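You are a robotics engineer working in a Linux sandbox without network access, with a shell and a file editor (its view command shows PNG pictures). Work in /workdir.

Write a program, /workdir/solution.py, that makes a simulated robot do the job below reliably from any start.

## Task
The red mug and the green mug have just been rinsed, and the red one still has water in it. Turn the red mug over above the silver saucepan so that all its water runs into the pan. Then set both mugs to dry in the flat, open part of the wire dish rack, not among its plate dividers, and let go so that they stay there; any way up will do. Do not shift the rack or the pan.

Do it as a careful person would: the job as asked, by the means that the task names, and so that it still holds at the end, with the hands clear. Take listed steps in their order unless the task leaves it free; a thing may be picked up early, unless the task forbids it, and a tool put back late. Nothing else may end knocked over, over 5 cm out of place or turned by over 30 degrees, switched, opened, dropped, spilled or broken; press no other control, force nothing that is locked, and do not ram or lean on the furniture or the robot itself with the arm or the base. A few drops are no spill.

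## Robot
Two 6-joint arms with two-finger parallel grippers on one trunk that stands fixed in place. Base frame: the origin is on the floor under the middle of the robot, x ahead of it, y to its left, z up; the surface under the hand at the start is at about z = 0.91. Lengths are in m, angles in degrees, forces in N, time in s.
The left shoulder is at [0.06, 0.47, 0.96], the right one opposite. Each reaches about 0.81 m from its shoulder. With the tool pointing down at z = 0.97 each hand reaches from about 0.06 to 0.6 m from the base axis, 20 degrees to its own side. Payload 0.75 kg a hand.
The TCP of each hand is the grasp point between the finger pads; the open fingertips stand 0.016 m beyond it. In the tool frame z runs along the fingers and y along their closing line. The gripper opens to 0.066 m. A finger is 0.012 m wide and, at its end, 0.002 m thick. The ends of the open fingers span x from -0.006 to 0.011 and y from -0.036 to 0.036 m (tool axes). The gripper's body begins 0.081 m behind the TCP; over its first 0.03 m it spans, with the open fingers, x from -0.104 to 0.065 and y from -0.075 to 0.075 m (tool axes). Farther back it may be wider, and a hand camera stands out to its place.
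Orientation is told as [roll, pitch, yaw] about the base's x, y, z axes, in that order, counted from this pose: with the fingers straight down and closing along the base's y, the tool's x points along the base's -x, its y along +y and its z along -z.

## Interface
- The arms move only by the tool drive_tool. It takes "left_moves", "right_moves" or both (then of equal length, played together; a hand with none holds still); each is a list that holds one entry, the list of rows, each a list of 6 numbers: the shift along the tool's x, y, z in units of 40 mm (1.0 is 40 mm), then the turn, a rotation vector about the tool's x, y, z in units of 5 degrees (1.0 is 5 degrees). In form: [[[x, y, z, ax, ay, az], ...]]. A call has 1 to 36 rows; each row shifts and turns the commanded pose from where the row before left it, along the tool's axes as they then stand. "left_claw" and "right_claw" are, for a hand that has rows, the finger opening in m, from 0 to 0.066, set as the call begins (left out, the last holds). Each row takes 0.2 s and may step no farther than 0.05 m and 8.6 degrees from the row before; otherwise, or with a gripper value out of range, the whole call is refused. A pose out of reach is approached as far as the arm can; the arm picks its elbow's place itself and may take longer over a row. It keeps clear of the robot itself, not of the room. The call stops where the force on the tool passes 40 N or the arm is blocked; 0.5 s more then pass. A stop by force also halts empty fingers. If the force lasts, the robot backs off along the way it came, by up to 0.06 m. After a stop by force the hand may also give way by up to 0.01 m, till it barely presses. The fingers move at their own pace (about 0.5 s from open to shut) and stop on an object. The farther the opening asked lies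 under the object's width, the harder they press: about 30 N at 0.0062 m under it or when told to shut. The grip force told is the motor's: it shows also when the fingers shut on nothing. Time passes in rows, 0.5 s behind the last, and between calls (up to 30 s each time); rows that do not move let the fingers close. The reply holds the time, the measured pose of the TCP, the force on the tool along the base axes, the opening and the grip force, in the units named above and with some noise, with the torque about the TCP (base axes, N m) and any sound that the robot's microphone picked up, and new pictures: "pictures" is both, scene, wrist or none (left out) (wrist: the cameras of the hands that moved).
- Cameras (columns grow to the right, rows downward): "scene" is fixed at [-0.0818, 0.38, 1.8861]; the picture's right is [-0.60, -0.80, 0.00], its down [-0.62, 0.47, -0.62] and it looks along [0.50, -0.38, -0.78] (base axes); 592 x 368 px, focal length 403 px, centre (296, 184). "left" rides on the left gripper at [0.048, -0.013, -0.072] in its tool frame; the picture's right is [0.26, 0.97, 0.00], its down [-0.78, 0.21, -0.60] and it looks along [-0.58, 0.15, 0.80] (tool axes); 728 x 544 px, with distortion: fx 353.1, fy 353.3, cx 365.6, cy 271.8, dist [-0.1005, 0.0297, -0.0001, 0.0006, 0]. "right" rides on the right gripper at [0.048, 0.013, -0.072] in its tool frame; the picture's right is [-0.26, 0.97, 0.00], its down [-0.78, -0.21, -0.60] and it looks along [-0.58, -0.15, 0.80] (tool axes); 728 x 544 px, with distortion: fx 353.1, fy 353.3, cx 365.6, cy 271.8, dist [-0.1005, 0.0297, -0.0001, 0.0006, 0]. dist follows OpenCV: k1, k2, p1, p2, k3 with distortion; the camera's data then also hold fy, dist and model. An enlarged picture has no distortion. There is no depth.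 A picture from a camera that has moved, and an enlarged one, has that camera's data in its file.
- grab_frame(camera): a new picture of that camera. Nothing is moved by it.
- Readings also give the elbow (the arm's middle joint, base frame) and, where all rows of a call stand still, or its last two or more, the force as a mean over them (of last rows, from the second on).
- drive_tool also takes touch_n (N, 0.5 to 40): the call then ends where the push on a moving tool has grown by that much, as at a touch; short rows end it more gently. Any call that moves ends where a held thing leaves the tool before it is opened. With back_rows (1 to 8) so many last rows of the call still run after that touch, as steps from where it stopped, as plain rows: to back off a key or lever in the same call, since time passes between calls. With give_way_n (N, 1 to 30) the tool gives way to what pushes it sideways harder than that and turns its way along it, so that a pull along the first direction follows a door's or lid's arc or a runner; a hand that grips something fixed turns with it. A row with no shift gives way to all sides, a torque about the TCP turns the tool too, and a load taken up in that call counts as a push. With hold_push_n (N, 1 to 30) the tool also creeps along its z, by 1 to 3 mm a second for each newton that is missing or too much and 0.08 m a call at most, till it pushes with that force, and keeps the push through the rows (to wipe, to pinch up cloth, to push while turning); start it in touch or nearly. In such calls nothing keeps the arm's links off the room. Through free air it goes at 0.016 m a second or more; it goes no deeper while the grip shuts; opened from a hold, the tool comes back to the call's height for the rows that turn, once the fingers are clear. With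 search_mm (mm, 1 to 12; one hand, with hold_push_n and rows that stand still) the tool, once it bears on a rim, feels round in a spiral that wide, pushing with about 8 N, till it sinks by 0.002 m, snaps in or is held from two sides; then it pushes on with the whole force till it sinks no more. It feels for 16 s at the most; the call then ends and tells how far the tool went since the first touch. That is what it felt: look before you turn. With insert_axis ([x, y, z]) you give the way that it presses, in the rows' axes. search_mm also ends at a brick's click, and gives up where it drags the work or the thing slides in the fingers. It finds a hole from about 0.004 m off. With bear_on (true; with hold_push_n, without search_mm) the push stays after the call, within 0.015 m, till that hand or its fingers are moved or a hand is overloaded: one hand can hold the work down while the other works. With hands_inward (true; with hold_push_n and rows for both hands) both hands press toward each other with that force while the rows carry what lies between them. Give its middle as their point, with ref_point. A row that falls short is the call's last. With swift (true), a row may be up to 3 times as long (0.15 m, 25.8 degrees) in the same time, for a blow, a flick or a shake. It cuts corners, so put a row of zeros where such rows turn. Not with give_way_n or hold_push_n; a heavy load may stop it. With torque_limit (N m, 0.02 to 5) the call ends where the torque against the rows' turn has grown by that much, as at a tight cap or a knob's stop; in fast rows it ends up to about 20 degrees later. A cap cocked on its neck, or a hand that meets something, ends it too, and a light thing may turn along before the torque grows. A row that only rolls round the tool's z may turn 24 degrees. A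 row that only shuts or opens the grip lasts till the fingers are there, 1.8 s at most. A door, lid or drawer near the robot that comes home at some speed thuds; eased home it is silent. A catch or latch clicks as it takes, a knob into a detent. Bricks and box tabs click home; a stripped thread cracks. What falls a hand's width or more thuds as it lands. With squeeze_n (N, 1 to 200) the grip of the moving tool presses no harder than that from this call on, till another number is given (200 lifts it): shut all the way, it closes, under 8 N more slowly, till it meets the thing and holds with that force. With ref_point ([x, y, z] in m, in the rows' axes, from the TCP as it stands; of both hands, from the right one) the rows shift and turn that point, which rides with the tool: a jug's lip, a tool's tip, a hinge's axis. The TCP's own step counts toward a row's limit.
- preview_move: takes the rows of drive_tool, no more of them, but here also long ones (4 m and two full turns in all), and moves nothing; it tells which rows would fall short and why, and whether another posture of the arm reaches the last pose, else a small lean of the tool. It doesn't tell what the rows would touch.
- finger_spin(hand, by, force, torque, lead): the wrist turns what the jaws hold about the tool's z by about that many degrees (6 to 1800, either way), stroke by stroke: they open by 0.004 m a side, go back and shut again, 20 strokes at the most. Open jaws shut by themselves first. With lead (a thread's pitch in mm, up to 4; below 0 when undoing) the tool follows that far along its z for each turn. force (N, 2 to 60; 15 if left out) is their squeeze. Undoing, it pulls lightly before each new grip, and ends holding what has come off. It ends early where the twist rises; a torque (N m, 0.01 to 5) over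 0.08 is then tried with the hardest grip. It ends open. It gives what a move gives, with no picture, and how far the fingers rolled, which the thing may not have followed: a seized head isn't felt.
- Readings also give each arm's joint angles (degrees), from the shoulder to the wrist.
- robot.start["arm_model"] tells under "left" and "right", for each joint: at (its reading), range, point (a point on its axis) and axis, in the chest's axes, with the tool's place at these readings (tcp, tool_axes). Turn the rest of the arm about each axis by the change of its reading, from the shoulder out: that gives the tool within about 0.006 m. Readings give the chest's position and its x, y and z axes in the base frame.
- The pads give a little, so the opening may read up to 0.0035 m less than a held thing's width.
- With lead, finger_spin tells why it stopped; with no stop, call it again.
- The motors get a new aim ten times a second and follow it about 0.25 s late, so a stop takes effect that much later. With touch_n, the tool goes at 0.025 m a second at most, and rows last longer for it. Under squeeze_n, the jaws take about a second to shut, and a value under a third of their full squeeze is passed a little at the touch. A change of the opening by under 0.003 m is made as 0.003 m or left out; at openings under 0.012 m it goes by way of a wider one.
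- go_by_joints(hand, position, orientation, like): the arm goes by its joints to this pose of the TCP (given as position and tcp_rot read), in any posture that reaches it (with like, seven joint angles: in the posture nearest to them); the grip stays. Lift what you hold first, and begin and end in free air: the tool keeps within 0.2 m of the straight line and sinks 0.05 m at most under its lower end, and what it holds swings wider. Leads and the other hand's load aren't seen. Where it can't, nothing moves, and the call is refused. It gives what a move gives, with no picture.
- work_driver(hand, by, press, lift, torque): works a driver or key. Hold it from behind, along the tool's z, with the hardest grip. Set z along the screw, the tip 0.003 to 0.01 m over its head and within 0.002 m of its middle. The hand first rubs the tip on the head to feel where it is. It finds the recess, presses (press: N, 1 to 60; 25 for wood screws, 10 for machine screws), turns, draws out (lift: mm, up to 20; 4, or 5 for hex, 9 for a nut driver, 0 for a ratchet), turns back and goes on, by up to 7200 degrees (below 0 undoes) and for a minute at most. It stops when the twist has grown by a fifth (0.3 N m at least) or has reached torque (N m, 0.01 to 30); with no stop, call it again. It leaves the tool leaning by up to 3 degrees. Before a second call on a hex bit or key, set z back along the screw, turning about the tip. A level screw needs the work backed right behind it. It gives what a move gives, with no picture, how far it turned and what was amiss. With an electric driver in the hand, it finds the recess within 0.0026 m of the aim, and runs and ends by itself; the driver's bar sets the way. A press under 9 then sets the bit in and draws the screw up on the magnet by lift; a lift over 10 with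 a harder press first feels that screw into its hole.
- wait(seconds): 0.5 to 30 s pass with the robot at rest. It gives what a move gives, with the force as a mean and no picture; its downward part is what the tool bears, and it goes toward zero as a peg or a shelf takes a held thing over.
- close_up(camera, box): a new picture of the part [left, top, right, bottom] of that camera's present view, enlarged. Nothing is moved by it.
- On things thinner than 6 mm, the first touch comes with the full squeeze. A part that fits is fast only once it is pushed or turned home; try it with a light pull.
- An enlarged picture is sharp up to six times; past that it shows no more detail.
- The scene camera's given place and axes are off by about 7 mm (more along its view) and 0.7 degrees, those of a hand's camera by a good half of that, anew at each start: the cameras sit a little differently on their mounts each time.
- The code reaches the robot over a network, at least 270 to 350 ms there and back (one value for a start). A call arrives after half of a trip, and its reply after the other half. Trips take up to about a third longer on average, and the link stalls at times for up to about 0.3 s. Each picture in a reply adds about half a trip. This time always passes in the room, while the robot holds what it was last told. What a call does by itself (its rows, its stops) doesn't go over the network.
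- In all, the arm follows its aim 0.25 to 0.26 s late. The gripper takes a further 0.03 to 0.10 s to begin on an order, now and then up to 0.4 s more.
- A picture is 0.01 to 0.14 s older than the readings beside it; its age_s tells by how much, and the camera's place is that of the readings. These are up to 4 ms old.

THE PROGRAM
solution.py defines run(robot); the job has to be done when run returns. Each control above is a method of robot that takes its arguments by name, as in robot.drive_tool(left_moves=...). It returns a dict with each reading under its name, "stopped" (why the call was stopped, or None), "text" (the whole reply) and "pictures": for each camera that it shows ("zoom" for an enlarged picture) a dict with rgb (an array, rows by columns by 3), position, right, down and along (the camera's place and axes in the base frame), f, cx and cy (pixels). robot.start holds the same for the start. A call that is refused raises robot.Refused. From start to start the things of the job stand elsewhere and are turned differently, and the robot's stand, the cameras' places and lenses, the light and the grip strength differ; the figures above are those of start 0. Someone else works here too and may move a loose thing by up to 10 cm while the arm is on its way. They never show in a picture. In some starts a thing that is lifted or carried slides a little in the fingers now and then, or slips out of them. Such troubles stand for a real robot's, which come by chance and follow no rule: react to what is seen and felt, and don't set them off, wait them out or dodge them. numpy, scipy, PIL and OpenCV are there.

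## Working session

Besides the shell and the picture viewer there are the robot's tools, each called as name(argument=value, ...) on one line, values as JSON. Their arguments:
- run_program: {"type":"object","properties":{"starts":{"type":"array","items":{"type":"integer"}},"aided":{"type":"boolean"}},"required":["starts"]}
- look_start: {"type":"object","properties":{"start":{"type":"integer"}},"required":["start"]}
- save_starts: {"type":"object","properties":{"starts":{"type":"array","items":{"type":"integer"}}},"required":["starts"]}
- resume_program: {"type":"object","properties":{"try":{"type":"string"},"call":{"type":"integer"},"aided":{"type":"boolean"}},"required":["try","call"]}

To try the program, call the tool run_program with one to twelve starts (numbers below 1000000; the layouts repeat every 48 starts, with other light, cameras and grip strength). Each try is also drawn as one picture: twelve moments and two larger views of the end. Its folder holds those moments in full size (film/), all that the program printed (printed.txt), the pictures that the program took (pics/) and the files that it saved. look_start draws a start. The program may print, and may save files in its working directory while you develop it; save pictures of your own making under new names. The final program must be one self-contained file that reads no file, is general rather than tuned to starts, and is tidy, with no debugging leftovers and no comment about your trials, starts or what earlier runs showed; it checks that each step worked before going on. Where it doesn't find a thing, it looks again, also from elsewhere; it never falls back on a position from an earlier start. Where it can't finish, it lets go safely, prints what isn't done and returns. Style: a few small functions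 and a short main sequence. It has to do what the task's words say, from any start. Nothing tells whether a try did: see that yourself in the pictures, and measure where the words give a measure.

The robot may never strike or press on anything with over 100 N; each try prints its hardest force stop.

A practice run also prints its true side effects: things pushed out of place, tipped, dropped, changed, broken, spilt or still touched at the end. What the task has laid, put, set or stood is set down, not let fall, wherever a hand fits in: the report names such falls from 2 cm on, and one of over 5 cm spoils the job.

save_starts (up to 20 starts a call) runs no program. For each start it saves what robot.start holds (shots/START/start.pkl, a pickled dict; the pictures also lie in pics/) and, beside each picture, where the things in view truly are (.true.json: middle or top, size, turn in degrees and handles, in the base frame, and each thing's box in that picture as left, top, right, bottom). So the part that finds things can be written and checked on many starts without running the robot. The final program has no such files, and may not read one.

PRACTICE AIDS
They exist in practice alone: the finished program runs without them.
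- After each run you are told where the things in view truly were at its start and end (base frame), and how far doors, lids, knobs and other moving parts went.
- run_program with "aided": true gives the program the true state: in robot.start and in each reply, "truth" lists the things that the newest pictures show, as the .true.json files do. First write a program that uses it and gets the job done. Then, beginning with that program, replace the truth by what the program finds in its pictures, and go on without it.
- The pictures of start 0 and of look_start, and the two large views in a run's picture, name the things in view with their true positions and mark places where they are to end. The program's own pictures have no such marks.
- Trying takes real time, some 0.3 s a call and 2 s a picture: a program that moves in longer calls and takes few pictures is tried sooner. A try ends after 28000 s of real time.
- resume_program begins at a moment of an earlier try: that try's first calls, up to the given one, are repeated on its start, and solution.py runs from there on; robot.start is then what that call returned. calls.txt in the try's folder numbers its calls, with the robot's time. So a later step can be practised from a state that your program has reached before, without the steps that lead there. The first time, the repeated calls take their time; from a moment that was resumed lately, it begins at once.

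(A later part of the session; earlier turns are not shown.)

```bash
cd /workdir; cat src/c_arm.py src/d_plan.py
```

```text
# ---------------------------------------------------------------- arms
# Joints: base yaw, upper arm and forearm from the vertical, forearm roll, wrist bend, tool roll.
# Moving things are sets of balls (x, y, z, radius).

UPPER_ARM, FOREARM, HAND = 0.3059, 0.300, 0.1997
DOWN = turn("y", 180)
ROW_UNITS = np.repeat([0.04, np.radians(5)], 3)
CARRY_HEIGHT = 0.155
HAND_BALLS = np.array(
    [(0, side * y, z, r) for side in (-1, 1)
     for y, z, r in ((0.019, 0.009, 0.008), (0.022, -0.01, 0.013), (0.027, -0.033, 0.02), (0.03, -0.058, 0.027))]
    + [(0.005, y, -0.089, 0.028) for y in (-0.058, -0.02, 0.02, 0.058)]
    + [(0.054, -0.015, -0.085, 0.018), (0.054, 0.015, -0.085, 0.018), (-0.065, 0, -0.12, 0.03), (-0.095, 0, -0.12, 0.032),
       (0, 0, -0.14, 0.04), (0, 0, -0.2, 0.045)])
MUG_BALLS = np.array([(*point, 0.004) for z in (0.004, MUG_H - 0.004) for point in ring(0.035, z, np.arange(0, 360, 30))]
                     + [(0, 0, z, MUG_R) for z in (0.039, 0.056)] + [(*point, 0.007) for point in HANDLE[1:-1:2]])


def headroom(poses, balls):
    """The height of the lowest ball over the counter."""
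    return (apply(poses, balls[:, :3])[..., 2] - balls[:, 3]).min(-1) - COUNTER


def forward(shoulder, joints):
    yaw, upper, fore, roll, bend, spin = np.moveaxis(joints, -1, 0)
    elbow = shift(*shoulder) @ turn("z", yaw) @ turn("y", upper) @ shift(z=UPPER_ARM) @ turn("y", fore - upper)
    return elbow @ shift(z=FOREARM) @ turn("z", roll) @ turn("y", bend) @ turn("z", spin) @ shift(z=HAND)


def inverse(shoulder, tool):
    """Joints for tool poses, and how far each is from the nearest limit (below 0: out of reach)."""
    x, y, z = np.moveaxis(tool[..., :3, 3] - HAND * tool[..., :3, 2] - shoulder, -1, 0)
    out, far = np.hypot(x, y), np.sqrt(x * x + y * y + z * z)

    def corner(a, b, opposite):
        return np.degrees(np.arccos(np.clip((a * a + b * b - opposite ** 2) / (2 * a * b), -1, 1)))

    yaw = np.degrees(np.arctan2(y, x))
    upper = np.degrees(np.arctan2(out, z)) - corner(UPPER_ARM, far, FOREARM)
    elbow = 180 - corner(UPPER_ARM, FOREARM, far)
    wrist = turn("y", -upper - elbow) @ turn("z", -yaw) @ tool
    roll = np.degrees(np.arctan2(wrist[..., 1, 2], wrist[..., 0, 2]))
    spin = np.degrees(np.arctan2(wrist[..., 2, 1], -wrist[..., 2, 0]))
    bend = tilt(wrist)
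    short = 300 * np.maximum(far - UPPER_ARM - FOREARM, 0)
    room = np.min([110 - np.abs(yaw), upper + 35, 78 - upper, elbow - 10 - short, 140 - elbow,
                   172 - np.abs(roll), 172 - np.abs(spin), bend - 10, 124 - bend], 0)
    return np.stack([yaw, upper, upper + elbow, roll, bend, spin], -1), room


def between(a, b, metres, degrees):
    """Poses from a (left out) straight to b, in steps no longer than these."""
    step = untwist(inv(a) @ b)
    count = max(1, int(np.ceil(max(norm(step[:3]) / metres, np.degrees(norm(step[3:])) / degrees))))
    return [a @ twist(step * (i + 1) / count) for i in range(count)]


class Arm:
    """`goal` is where the tool should be, `aim` what the soft joints are told for that, `tool` where it is.

    `load` names the mug in the hand, and `grasp` the tool's pose in that mug's frame.
    """

    def __init__(self, robot, side):
        self.robot, self.side, self.load, self.grasp = robot, side, None, None
        self.offset, self.bias = np.zeros(3), np.zeros(6)
        self.shoulder = np.add(robot.start["arm_model"][side]["point"][1], robot.start["chest position"])
        self.read(robot.start)
        self.goal = self.aim = self.tool
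        self.mount = inv(self.tool) @ View(robot.start["pictures"][side]).pose
        self.aside = self.joints(self.tool) + [np.copysign(80, self.shoulder[1]), 0, 0, 0, 0, 0]

    def read(self, reply):
        self.reply, self.width = reply, reply[self.side + "_gripper_width"]
        roll, pitch, yaw = reply[self.side + "_tcp_rot"]
        place = shift(*reply[self.side + "_position"] + self.offset)
        self.tool = place @ turn("z", yaw) @ turn("y", pitch) @ turn("x", roll) @ DOWN

    def correct(self, error):
        """Shift all that the arm knows of its own place."""
        self.offset, self.shoulder = self.offset + error, self.shoulder + error
        self.goal, self.aim, self.tool = shift(*error) @ [self.goal, self.aim, self.tool]

    def joints(self, poses):
        return inverse(self.shoulder, np.asarray(poses))[0]

    def onward(self, poses):
        """The rest of a path, after the pose nearest to the tool."""
        nearest = norm((poses - self.tool) * [HAND, HAND, HAND, 1], axis=(1, 2)).argmin()
        return poses[min(nearest + 1, len(poses) - 1):]

    def drive(self, poses, metres, degrees, **options):
        """One run through the poses. Returns why it fell short, or None."""
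        path = [self.aim]
        for pose in forward(self.shoulder, self.joints(poses) + self.bias):
            path += between(path[-1], pose, metres, degrees)
        rows = [(untwist(inv(a) @ b) / ROW_UNITS).tolist() for a, b in zip(path, path[1:])]
        for first in range(0, len(rows), 36):
            self.read(self.robot.drive_tool(**{self.side + "_moves": [rows[first:first + 36]]}, **options))
            self.aim = self.tool
            if self.reply["stopped"]:
                return self.reply["stopped"]
            if "out of reach" in self.reply["text"]:
                position, turned, like = (self.reply[self.side + key] for key in ("_position", "_tcp_rot", "_joint angles"))
                self.read(self.robot.go_by_joints(hand=self.side, position=position, orientation=turned, like=like))
                return "a pose is out of reach"
        self.aim = path[-1]

    def follow(self, poses, metres=0.03, degrees=6.0, claw=None):
        """Drive through the poses. A nearly straight arm misjudges force and reach, so there it tries again."""
        for _ in range(3):
            stop = self.drive(poses, metres, degrees, **({} if claw is None else {self.side + "_claw": claw}))
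            self.goal = self.tool if stop else poses[-1]
            if self.load and (self.width < 0.0015 or "left the tool" in str(stop)):
                self.load = None
                raise Setback("the mug is not in the fingers")
            if not stop:
                return
            if self.reply["stopped"] and np.diff(self.joints(self.tool))[1] > 45:
                break
            poses = self.onward(np.asarray(poses))
        raise Setback(stop)

    def trim(self):
        """Learn from the tool's lag how much the joints sag."""
        self.bias = np.clip(self.bias + 0.8 * (self.joints(self.goal) - self.joints(self.tool)), -6, 6)

    def settle(self, tolerance):
        for _ in range(3):
            if norm(self.goal[:3, 3] - self.tool[:3, 3]) > tolerance:
                self.trim()
                self.follow([self.goal] * 2)

    def swing(self, target, claw=None):
        """Go joint by joint, above everything on the counter and without swaying a held mug."""
        a, b = self.joints([self.goal, target])
        poses = forward(self.shoulder, np.linspace(a, b, int(np.abs(b - a).max() / 4) + 2))
        if self.load:
            axes = poses[:, :3, :3] @ self.grasp[2, :3]
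            for pose, axis, wanted in zip(poses, axes, np.linspace(axes[0], axes[-1], len(axes))):
                wrist = pose[:3, 3] - HAND * pose[:3, 2]
                pose[:3, :3] = Rotation.align_vectors([wanted], [axis])[0].as_matrix() @ pose[:3, :3]
                pose[:3, 3] = wrist + HAND * pose[:3, 2]
        room = np.minimum(headroom(poses, HAND_BALLS), headroom(poses @ inv(self.grasp), MUG_BALLS) if self.load else 1)
        self.follow([*shift(z=np.maximum(CARRY_HEIGHT - room, 0)) @ poses, target], claw=claw)

    def park(self):
        if not self.load and np.abs(self.joints(self.goal) - self.aside).max() > 5:
            self.swing(forward(self.shoulder, self.aside))

    def look(self):
        return View(self.robot.grab_frame(camera=self.side)["pictures"][self.side], self.offset)


# ---------------------------------------------------------------- planning
# A plan is rated by its margins (0 is the limit, 1 is comfortable) and a cost. Standing things are solid under their top.

CELL, CORNER = 0.005, np.array([0.1, -0.6, COUNTER])


def top_surface(name):
    if name == RACK:
        dividers = np.vstack([segment([-0.167, y, 0.099], [0.101, y, 0.099], 0.003) for y in np.arange(-0.003, 0.1, 0.003)])
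        return np.vstack([dividers, wire_points(0.003)[0] + [0, 0, 0.002]])
    radius, height, handle = (PAN_R, PAN_H, PAN_HANDLE) if name == PAN else (MUG_R, MUG_H, HANDLE)
    body = ring(np.linspace(0, radius, 30)[:, None], height, np.arange(0, 360, 2)).reshape(-1, 3)
    bar = [segment(a, b, 0.003) + [0.004, y, 0.005] for a, b in zip(handle, handle[1:]) for y in np.linspace(-0.008, 0.008, 5)]
    return np.vstack([body, *bar])


def distance_field(places, but):
    """The distance to the nearest thing but one, on a grid over the counter; below 0 inside them."""
    top = np.zeros((190, 240))
    for name in places.keys() - {but}:
        points = apply(places[name], top_surface(name)) - CORNER
        points = points[points[:, 2] > RACK_FLOOR + 0.01]
        cells = np.clip(np.round(points[:, :2] / CELL).astype(int), 0, np.array(top.shape) - 1)
        np.maximum.at(top, tuple(cells.T), points[:, 2])
    solid = np.arange(50) * CELL < top[..., None]
    return (distance_transform_edt(~solid) - distance_transform_edt(solid)) * CELL


def gap(field, poses, balls):
    cells = np.moveaxis((apply(poses, balls[:, :3]) - CORNER) / CELL, -1, 0)
    return (map_coordinates(field, cells, order=1, mode="nearest") - balls[:, 3]).min(-1)


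def optimise(rate, bounds, count, needed=0.0):
    """The best parameters within `bounds`; None if they don't keep the `needed` margin."""
    def judge(trials):
        margins, cost = rate(*trials.T[..., None])
        least = np.stack([margin.min(1) for margin in margins], 1)
        return np.where(least > 0, np.exp(-2 * np.abs(least)), 3 - 8 * least).sum(1) + cost[:, 0], least

    best = breed(lambda trials: judge(trials)[0], bounds, count)
    return best if judge(best[None])[1].min() > needed else None


def reach_margins(arm, tools):
    joints, room = inverse(arm.shoulder, tools)
    return [room / 10, (60 - np.abs(np.diff(joints, axis=-2)).max(-1)) / 20]


def bearing(arm, pose):
    return np.degrees(np.arctan2(pose[..., 1, 3] - arm.shoulder[1], pose[..., 0, 3] - arm.shoulder[0]))


def plan_look(arm, target, distance, aside):
    """A tool pose whose camera sees the target from above, clear of the fingers."""
    def pose(azimuth, slant, far):
        sight = shift(*target[:3, 3] + [0, 0, 0.055]) @ turn("z", bearing(arm, target) + azimuth) @ turn("y", -slant)
        return sight @ shift(z=far * distance) @ turn("y", -14) @ DOWN @ turn("z", 90) @ inv(arm.mount)

    def rate(azimuth, slant, far):
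        tools = pose(azimuth, slant, far)
        margins = [inverse(arm.shoulder, tools)[1] / 10, (headroom(tools, HAND_BALLS) - CARRY_HEIGHT) / 0.02]
        return margins, ((azimuth - aside) / 30) ** 2 + ((slant - 25) / 40) ** 2 + 4 * (far - 1) ** 2

    best = optimise(rate, [(-50, 50), (15, 75), (0.8, 3)], 300)
    if best is None:
        raise Setback(f"the {arm.side} hand gets no view of that place")
    return pose(*best)


def pinch(azimuth, side, lean):
    """The tool in a mug's frame, pinching the wall at the rim and leaning along it."""
    tip = shift(0.0003 * lean, np.sign(side) * 0.036, MUG_H - 0.028 + 0.00026 * lean)
    return turn("z", azimuth) @ tip @ turn("y", -lean) @ DOWN @ shift(-0.0025, 0, -0.016)


def way_in(mug, grasp):
    """Tool poses from a distance at which the camera sees the whole rim down to the pinch."""
    return shift(z=[0.03, 0.024, 0.008, 0]) @ mug @ grasp @ shift(z=[-0.065, -0.025, 0, 0])


def way_up(arm, spot, back, low_pitch=0.0, high_pitch=0.0):
    """Mug poses from a spot to carrying height; drawing back and pitching the mug keep far spots in reach."""
    rise = np.linspace(0, 1, 7)
    pitch = low_pitch + (high_pitch - low_pitch) * np.minimum(1.5 * rise, 1)
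    height = (COUNTER + CARRY_HEIGHT - spot[..., 2, 3]) * rise + MUG_R * np.sin(np.radians(pitch))
    facing = upright(spot[..., 0, 3], spot[..., 1, 3], bearing(arm, spot), spot[..., 2, 3])
    return facing @ shift(-back * rise ** 2, 0, height) @ turn("y", -pitch) @ inv(facing) @ spot


class Putting:
    """Standing a held mug in a rectangle of `frame`, as near as may be to the line y = `side`."""

    def __init__(self, arm, field, frame, half_x, half_y, side, pitch):
        self.arm, self.field, self.frame, self.side = arm, field, frame, side
        self.bounds = [(-half_x, half_x), (-half_y, half_y), (-170, 170), (0, 0.12), (0, 0.4 * pitch), (0, pitch)]

    def path(self, grasp, x, y, azimuth, *way):
        spot = self.frame @ shift(x, y)
        yaw = bearing(self.arm, spot) + azimuth - heading(grasp @ DOWN)
        return way_up(self.arm, upright(spot[..., 0, 3], spot[..., 1, 3], yaw, spot[..., 2, 3]), *way)[..., ::-1, :, :]

    def rate(self, grasp, x, y, azimuth, back, low_pitch, high_pitch):
        mugs = self.path(grasp, x, y, azimuth, back, low_pitch, high_pitch)
        margins = [(gap(self.field, mugs, MUG_BALLS) - 0.006) / 0.01, (gap(self.field, mugs @ grasp, HAND_BALLS) - 0.006) / 0.015]
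        cost = 2 * np.abs(mugs[:, -1:, 1, 3] - self.side) + back + low_pitch / 40 + high_pitch / 200
        return margins + reach_margins(self.arm, mugs @ grasp), cost


class Pouring:
    """Turning a held mug over, with its lowest lip away from the fingers and above the pan's middle."""
    bounds = [(-200, 200), (-150, 150), (0, 150), (-20, 60), (0, 0.15)]

    def __init__(self, arm, field, pan):
        self.arm, self.field, self.pan = arm, field, pan

    def path(self, grasp, azimuth, swerve, first_lip, last_lip, back):
        part = np.linspace(0, 1, 16)
        ahead = heading(grasp @ DOWN)
        side = np.sign((turn("z", -ahead) @ grasp)[..., 1, 3])
        lip = ahead - side * (first_lip + (last_lip - first_lip) * part)
        short = back * np.interp(part, [0.1, 0.35, 0.55], [1, 0.2, 0])
        mugs = (upright(*self.pan[:2, 3], bearing(self.arm, self.pan)) @ shift(-short) @ turn("z", azimuth + swerve * part)
                @ shift(-0.01) @ turn("y", 145 * part) @ shift(-MUG_R, 0, -MUG_H) @ turn("z", -lip))
        floor = np.interp(part, [0, 0.3], [CARRY_HEIGHT, PAN_H + 0.04])
        return shift(z=np.maximum(floor - headroom(mugs, MUG_BALLS), CARRY_HEIGHT - headroom(mugs @ grasp, HAND_BALLS))) @ mugs

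    def rate(self, grasp, *columns):
        mugs = self.path(grasp, *columns)
        rim = ring(MUG_R, MUG_H, np.arange(0, 360, 10))
        heights = apply(mugs[:, 4:12], rim)[..., 2]
        lips = rim[heights.argmin(-1)]
        fingers = (norm(lips - grasp[..., :3, 3], axis=-1) - 0.05) / 0.015
        handle = (norm(lips - HANDLE[0], axis=-1) - 0.018) / 0.012
        travel = np.abs(np.diff(self.arm.joints(mugs @ grasp), axis=1)).max(-1).sum(1, keepdims=True)
        drop = heights.min(-1).mean(1, keepdims=True) - COUNTER - PAN_H
        return reach_margins(self.arm, mugs @ grasp) + [fingers, handle], 8 * drop + travel / 400 + 2 * columns[-1]


def plan_grasp(mug, use):
    """A pinch that also serves the use, and how far to draw back on lifting. None if there is none."""
    def grasp_for(azimuth, side, lean):
        return pinch(bearing(use.arm, mug) + azimuth - heading(mug), side, lean)

    def rate(azimuth, side, lean, back, *rest):
        grasp, mugs = grasp_for(azimuth, side, lean), way_up(use.arm, mug, back)
        from_handle = np.abs(wrap(heading(grasp @ DOWN) + np.sign(side) * (90 + lean / 3))) - 35 - lean / 3
        mug_gap, tools = gap(use.field, mugs, MUG_BALLS), np.concatenate([way_in(mug, grasp), mugs @ grasp], 1)
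        margins, cost = use.rate(grasp, *rest)
        margins += reach_margins(use.arm, tools) + [
            from_handle / 15, (gap(use.field, tools, HAND_BALLS) - 0.006) / 0.015,
            (mug_gap - np.minimum(mug_gap[:, :1], 0.02) + 0.01) / 0.008]
        return margins, cost + back + (lean / 60) ** 2

    best = optimise(rate, [(-170, 170), (-1, 1), (0, 35), (0, 0.12)] + use.bounds, 1500)
    return None if best is None else (grasp_for(*best[:3]), best[3])


def plan_path(use, needed):
    """The held mug's poses for this use, from carrying height on. None if the grasp doesn't allow it."""
    best = optimise(partial(use.rate, use.arm.grasp), use.bounds, 600, needed)
    return None if best is None else use.path(use.arm.grasp, *best)
```

```bash
cd /workdir; cat src/e_kitchen.py src/f_job.py
```

```text
# ---------------------------------------------------------------- keeping track of things

Finder = namedtuple("Finder", "search locate size height")
FINDERS = {RACK: Finder(search_rack, locate_rack, 0.26, 0.05), PAN: Finder(search_pan, locate_pan, 0.26, PAN_H),
           RED: Finder(partial(search_mug, name=RED), partial(locate_mug, name=RED), 0.15, MUG_H),
           GREEN: Finder(partial(search_mug, name=GREEN), partial(locate_mug, name=GREEN), 0.15, MUG_H)}
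OPEN, RELEASED = 0.042, 0.03


class Kitchen:
    """The arms, where things stand now and stood at first as the scene camera sees it, and where each mug goes next."""

    def __init__(self, robot):
        self.robot, self.places, self.first = robot, {}, {}
        self.bound_for = {RED: PAN, GREEN: RACK}
        self.arms = [Arm(robot, "left"), Arm(robot, "right")]
        self.camera = View(robot.start["pictures"]["scene"])

    def park(self, but=None):
        for arm in self.arms:
            if arm is not but:
                arm.park()

    def close_up(self, name, near):
        size, half = self.camera.rgb.shape[1::-1], FINDERS[name].size * self.camera.scale(near)
        middle = np.clip(self.camera.project(near[:3, 3] + [0, 0, 0.06]), 0, size)
        box = np.clip([middle - half, middle + half], 0, size).astype(int).ravel().tolist()
        return View(self.robot.close_up(camera="scene", box=box)["pictures"]["zoom"])

    def hand_view(self, arm, near, distance, aside=0):
        self.park(but=arm)
        arm.swing(plan_look(arm, near, distance, aside), claw=OPEN)
        return arm.look()

    def views(self, name):
        """Views that may show the thing, each with where and how widely to search it; the likeliest first."""
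        self.park()
        if name in self.places:
            yield self.close_up(name, self.places[name]), self.places[name], 0.11
        overview = View(self.robot.grab_frame(camera="scene")["pictures"]["scene"])
        for guess in peaks(*FINDERS[name].search(overview, upright(0.55, 0), 0.42), 4, 0.1):
            yield self.close_up(name, guess), guess, 0.07
        for arm in self.arms:
            for x, y in ((0.38, 0.15), (0.65, 0.15), (0.5, 0.38)):
                near = upright(x, np.copysign(y, arm.shoulder[1]))
                yield self.hand_view(arm, near, 0.36), near, 0.2

    def in_rack(self, pose, middle, half_x, half_y):
        return (np.abs((inv(self.places[RACK]) @ pose)[:2, 3] - [0, middle]) < [half_x, half_y]).all()

    def locate(self, name, view, near, span):
        """The thing's pose, standing on the counter or the rack's floor; None if this view doesn't show it."""
        pose = FINDERS[name].locate(view, near, span)
        if pose is None:
            return None
        raised = name in (RED, GREEN) and self.in_rack(onto_plane(view, pose, MUG_H, COUNTER), 0, 0.2, 0.15)
        return onto_plane(view, pose, FINDERS[name].height, COUNTER + RACK_FLOOR * raised)

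    def find(self, name):
        for view in self.views(name):
            pose = self.locate(name, *view)
            if pose is not None:
                self.places[name] = pose
                self.first.setdefault(name, pose)
                return
        raise Setback(f"the {name} is not to be seen")

    def glance(self, name):
        """Whether the scene camera, with the arms where they are, sees that a thing has been moved."""
        seen = self.locate(name, self.close_up(name, self.places[name]), self.places[name], 0.11)
        moved = seen is not None and apart(seen, self.places[name]) > 0.015
        if moved:
            self.places[name] = seen
        return moved

    def inspect(self, arm, name):
        """Look at a mug from close by, where its handle shows best."""
        place = self.places[name]
        seen = self.locate(name, self.hand_view(arm, place, 0.27), place, 0.12)
        if seen is None:
            raise Setback(f"the {name} is not where it was")
        self.places[name] = seen if apart(seen, place) > 0.04 else place @ turn("z", heading(seen) - heading(place))

    def align(self, arm):
        """Tie an arm's readings to the scene camera's by a look at the rack."""
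        rack = self.places[RACK]
        for aside in (0, 25, -25):
            seen = track_rack(self.hand_view(arm, rack @ shift(0, RACK_FLAT / 2), 0.36, aside), rack)
            if seen is not None:
                return arm.correct((rack @ inv(seen) @ arm.tool - arm.tool)[:3, 3])
        raise Setback(f"the {arm.side} hand's camera doesn't see the rack")

    def holder(self, name):
        return next((arm for arm in self.arms if arm.load == name), None)

    def racked(self, name):
        return self.in_rack(self.places[name], RACK_FLAT, 0.18, 0.055)

    def next_use(self, arm, name):
        field = distance_field(self.places, name)
        if self.bound_for[name] == PAN:
            return Pouring(arm, field, self.places[PAN])
        return Putting(arm, field, self.places[RACK] @ shift(0, RACK_FLAT, RACK_FLOOR), 0.15, 0.03, arm.shoulder[1], pitch=30)

    def passing(self, arm, name):
        """Standing a mug for another grasp, on the strip of counter between the two mugs' first places."""
        a, b = self.first[RED][:2, 3], self.first[GREEN][:2, 3]
        strip = upright(*(a + b) / 2, np.degrees(np.arctan2(*(b - a)[::-1])))
        side = np.clip(self.places[self.bound_for[name]][1, 3], -0.08, 0.08)
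        return Putting(arm, distance_field(self.places, name), strip, norm(b - a) / 2, 0.015, side, pitch=0)


# ---------------------------------------------------------------- handling the mugs

def confirm(name, expected, seen, within):
    """The pose at which a mug was seen, if that is about where it was expected."""
    if seen is None or apart(seen @ shift(z=MUG_H), expected @ shift(z=MUG_H)) > within:
        raise Setback(f"the {name} has been moved")
    return seen @ turn("z", heading(expected) - heading(seen))


def reach_into(arm, name, mug, grasp):
    """Bring the open fingers astride the rim, steering by the hand's camera. Returns the mug's pose."""
    arm.swing(way_in(mug, grasp)[0], claw=OPEN)
    arm.settle(0.005)
    mug = confirm(name, mug, locate_mug(arm.look(), mug, 0.04, name), 0.025)
    for stage in (1, 2):
        arm.follow([way_in(mug, grasp)[stage]], metres=0.015)
        arm.settle(0.004)
        mug = confirm(name, mug, fit_mug(arm.look(), name, [mug], [0.008, 0.008, 0.008, 2, 2, 0.01], 0.12), 0.012)
    arm.follow([mug @ grasp], metres=0.008)
    arm.settle(0.002)
    return mug


def measure_grasp(arm):
    """Look how the mug sits in the fingers, which keep to one spot of its rim. Returns how far it has slid."""
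    starts = arm.tool @ turn("y", [0, -12, 12, -24, 24]) @ inv(arm.grasp)
    mug = fit_mug(arm.look(), arm.load, starts, [0.006, 0.006, 0.006, 6, 6, 0.01], 0.12)
    if mug is None:
        return 0.0
    grasp = inv(mug) @ arm.tool
    spots = [np.degrees(np.arctan2(pose[1, 3], pose[0, 3])) for pose in (arm.grasp, grasp)]
    arm.grasp = turn("z", spots[0] - spots[1]) @ grasp
    return norm(apply(mug, MUG_BALLS[:, :3]) - apply(starts[0], MUG_BALLS[:, :3]), axis=1).max()


def pick_up(arm, name, mug, grasp, back):
    mug = reach_into(arm, name, mug, grasp)
    arm.load, arm.grasp = name, grasp
    arm.follow([arm.goal] * 5, claw=0.0)
    arm.follow(way_up(arm, mug, back)[1:] @ grasp, metres=0.008)
    measure_grasp(arm)


def fetch(kitchen, name):
    """Pick a mug up with a grasp that serves its next use or, failing that, with one to pass it on. Returns the arm."""
    arms = sorted(kitchen.arms, key=lambda arm: norm(arm.shoulder - kitchen.places[kitchen.bound_for[name]][:3, 3]))
    kitchen.find(name)
    kitchen.inspect(arms[0], name)
    for use in (kitchen.next_use, kitchen.passing):
        for arm in arms:
            plan = plan_grasp(kitchen.places[name], use(arm, name))
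            if plan is not None:
                kitchen.park(but=arm)
                pick_up(arm, name, kitchen.places[name], *plan)
                return arm
    raise Setback(f"no hand can take the {name}")


def bring(kitchen, arm, use, needed=-0.3):
    """Carry the held mug to where its use begins; plan anew if it slid or a thing was moved meanwhile.

    Returns the mug's path from there, or None if there is none with the `needed` margin.
    """
    for _ in range(3):
        path = plan_path(use(arm, arm.load), needed)
        if path is None:
            break
        arm.swing(path[0] @ arm.grasp)
        arm.settle(0.005)
        moved = [kitchen.glance(name) for name in FINDERS if name != arm.load]
        if measure_grasp(arm) < 0.012 and not any(moved):
            break
    return path


def pour(arm, path):
    tools = path @ arm.grasp
    try:
        for part in np.array_split(tools[1:], 5):
            arm.follow(part, degrees=2.5)
            arm.trim()
        arm.robot.wait(seconds=2)
        measure_grasp(arm)
        if tilt(arm.tool @ inv(arm.grasp)) < 115:
            raise Setback("the mug has not turned over")
    finally:
        way_back = arm.onward(tools[::-1])
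        for first in range(0, len(way_back), 5):
            arm.follow(way_back[first:first + 5])
            arm.trim()


def lower(arm, spot):
    """Let the tool down toward `spot` in small steps, till it stays behind because the mug is borne."""
    for height in np.arange(0.015, -0.06, -0.006):
        before = arm.tool[2, 3]
        arm.follow([shift(z=height) @ spot], metres=0.004)
        if before - arm.tool[2, 3] > 0.003:
            arm.trim()
        elif arm.tool[2, 3] > arm.aim[2, 3] + 0.003:
            break
    if abs(arm.tool[2, 3] - spot[2, 3]) > 0.018:
        raise Setback("the mug is not borne where it should be")


def put_down(arm, path):
    tools, sag = path @ arm.grasp, arm.bias
    try:
        arm.follow(tools[1:-1], metres=0.015)
        arm.settle(0.004)
        lower(arm, tools[-1])
        arm.load, arm.bias = None, np.zeros(6)
        arm.follow([arm.tool] * 4, claw=RELEASED)
    finally:
        arm.bias = sag
        arm.follow(arm.onward(tools[::-1]), metres=0.02)


def set_down(kitchen, arm, path=None):
    """Stand the held mug at the end of the path, or else on the counter, and see that it stands."""
    name = arm.load
    path = bring(kitchen, arm, kitchen.passing) if path is None else path
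    if path is None:
        raise Setback(f"the {name} can't be set down")
    put_down(arm, path)
    kitchen.places[name] = path[-1]
    kitchen.find(name)


# ---------------------------------------------------------------- the job

def survey(kitchen):
    """find the rack, the saucepan and the mugs"""
    for name in FINDERS:
        kitchen.find(name)
    for arm in kitchen.arms:
        kitchen.align(arm)


def empty_red_mug(kitchen):
    """pour the red mug's water into the saucepan"""
    arm = kitchen.holder(RED) or fetch(kitchen, RED)
    path = bring(kitchen, arm, kitchen.next_use)
    if path is None:
        set_down(kitchen, arm)
        raise Setback("pouring needs another grasp")
    pour(arm, path)
    kitchen.bound_for[RED] = RACK


def rack_mugs(kitchen):
    """stand both mugs in the flat part of the rack"""
    for name in [arm.load for arm in kitchen.arms if arm.load] + [GREEN, RED]:
        if arm := kitchen.holder(name):
            set_down(kitchen, arm, bring(kitchen, arm, kitchen.next_use, needed=0.5))
        elif not kitchen.racked(name):
            arm = fetch(kitchen, name)
            set_down(kitchen, arm, bring(kitchen, arm, kitchen.next_use))
    for name in FINDERS:
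        kitchen.find(name)
    if not (kitchen.racked(RED) and kitchen.racked(GREEN)):
        raise Setback("a mug is not yet in the flat part of the rack")


def clear_hands(kitchen):
    """put everything down and take the hands away"""
    for arm in kitchen.arms:
        if arm.load:
            set_down(kitchen, arm)
    kitchen.park()


def persist(step, kitchen):
    for _ in range(7):
        try:
            step(kitchen)
            return True
        except (Setback, kitchen.robot.Refused) as setback:
            print("Setback:", setback)
    return False


def run(robot):
    kitchen, steps = Kitchen(robot), [survey, empty_red_mug, rack_mugs]
    while steps and persist(steps[0], kitchen):
        steps.pop(0)
    if not persist(clear_hands, kitchen):
        steps.append(clear_hands)
    for step in steps:
        print("Not done:", step.__doc__)
```

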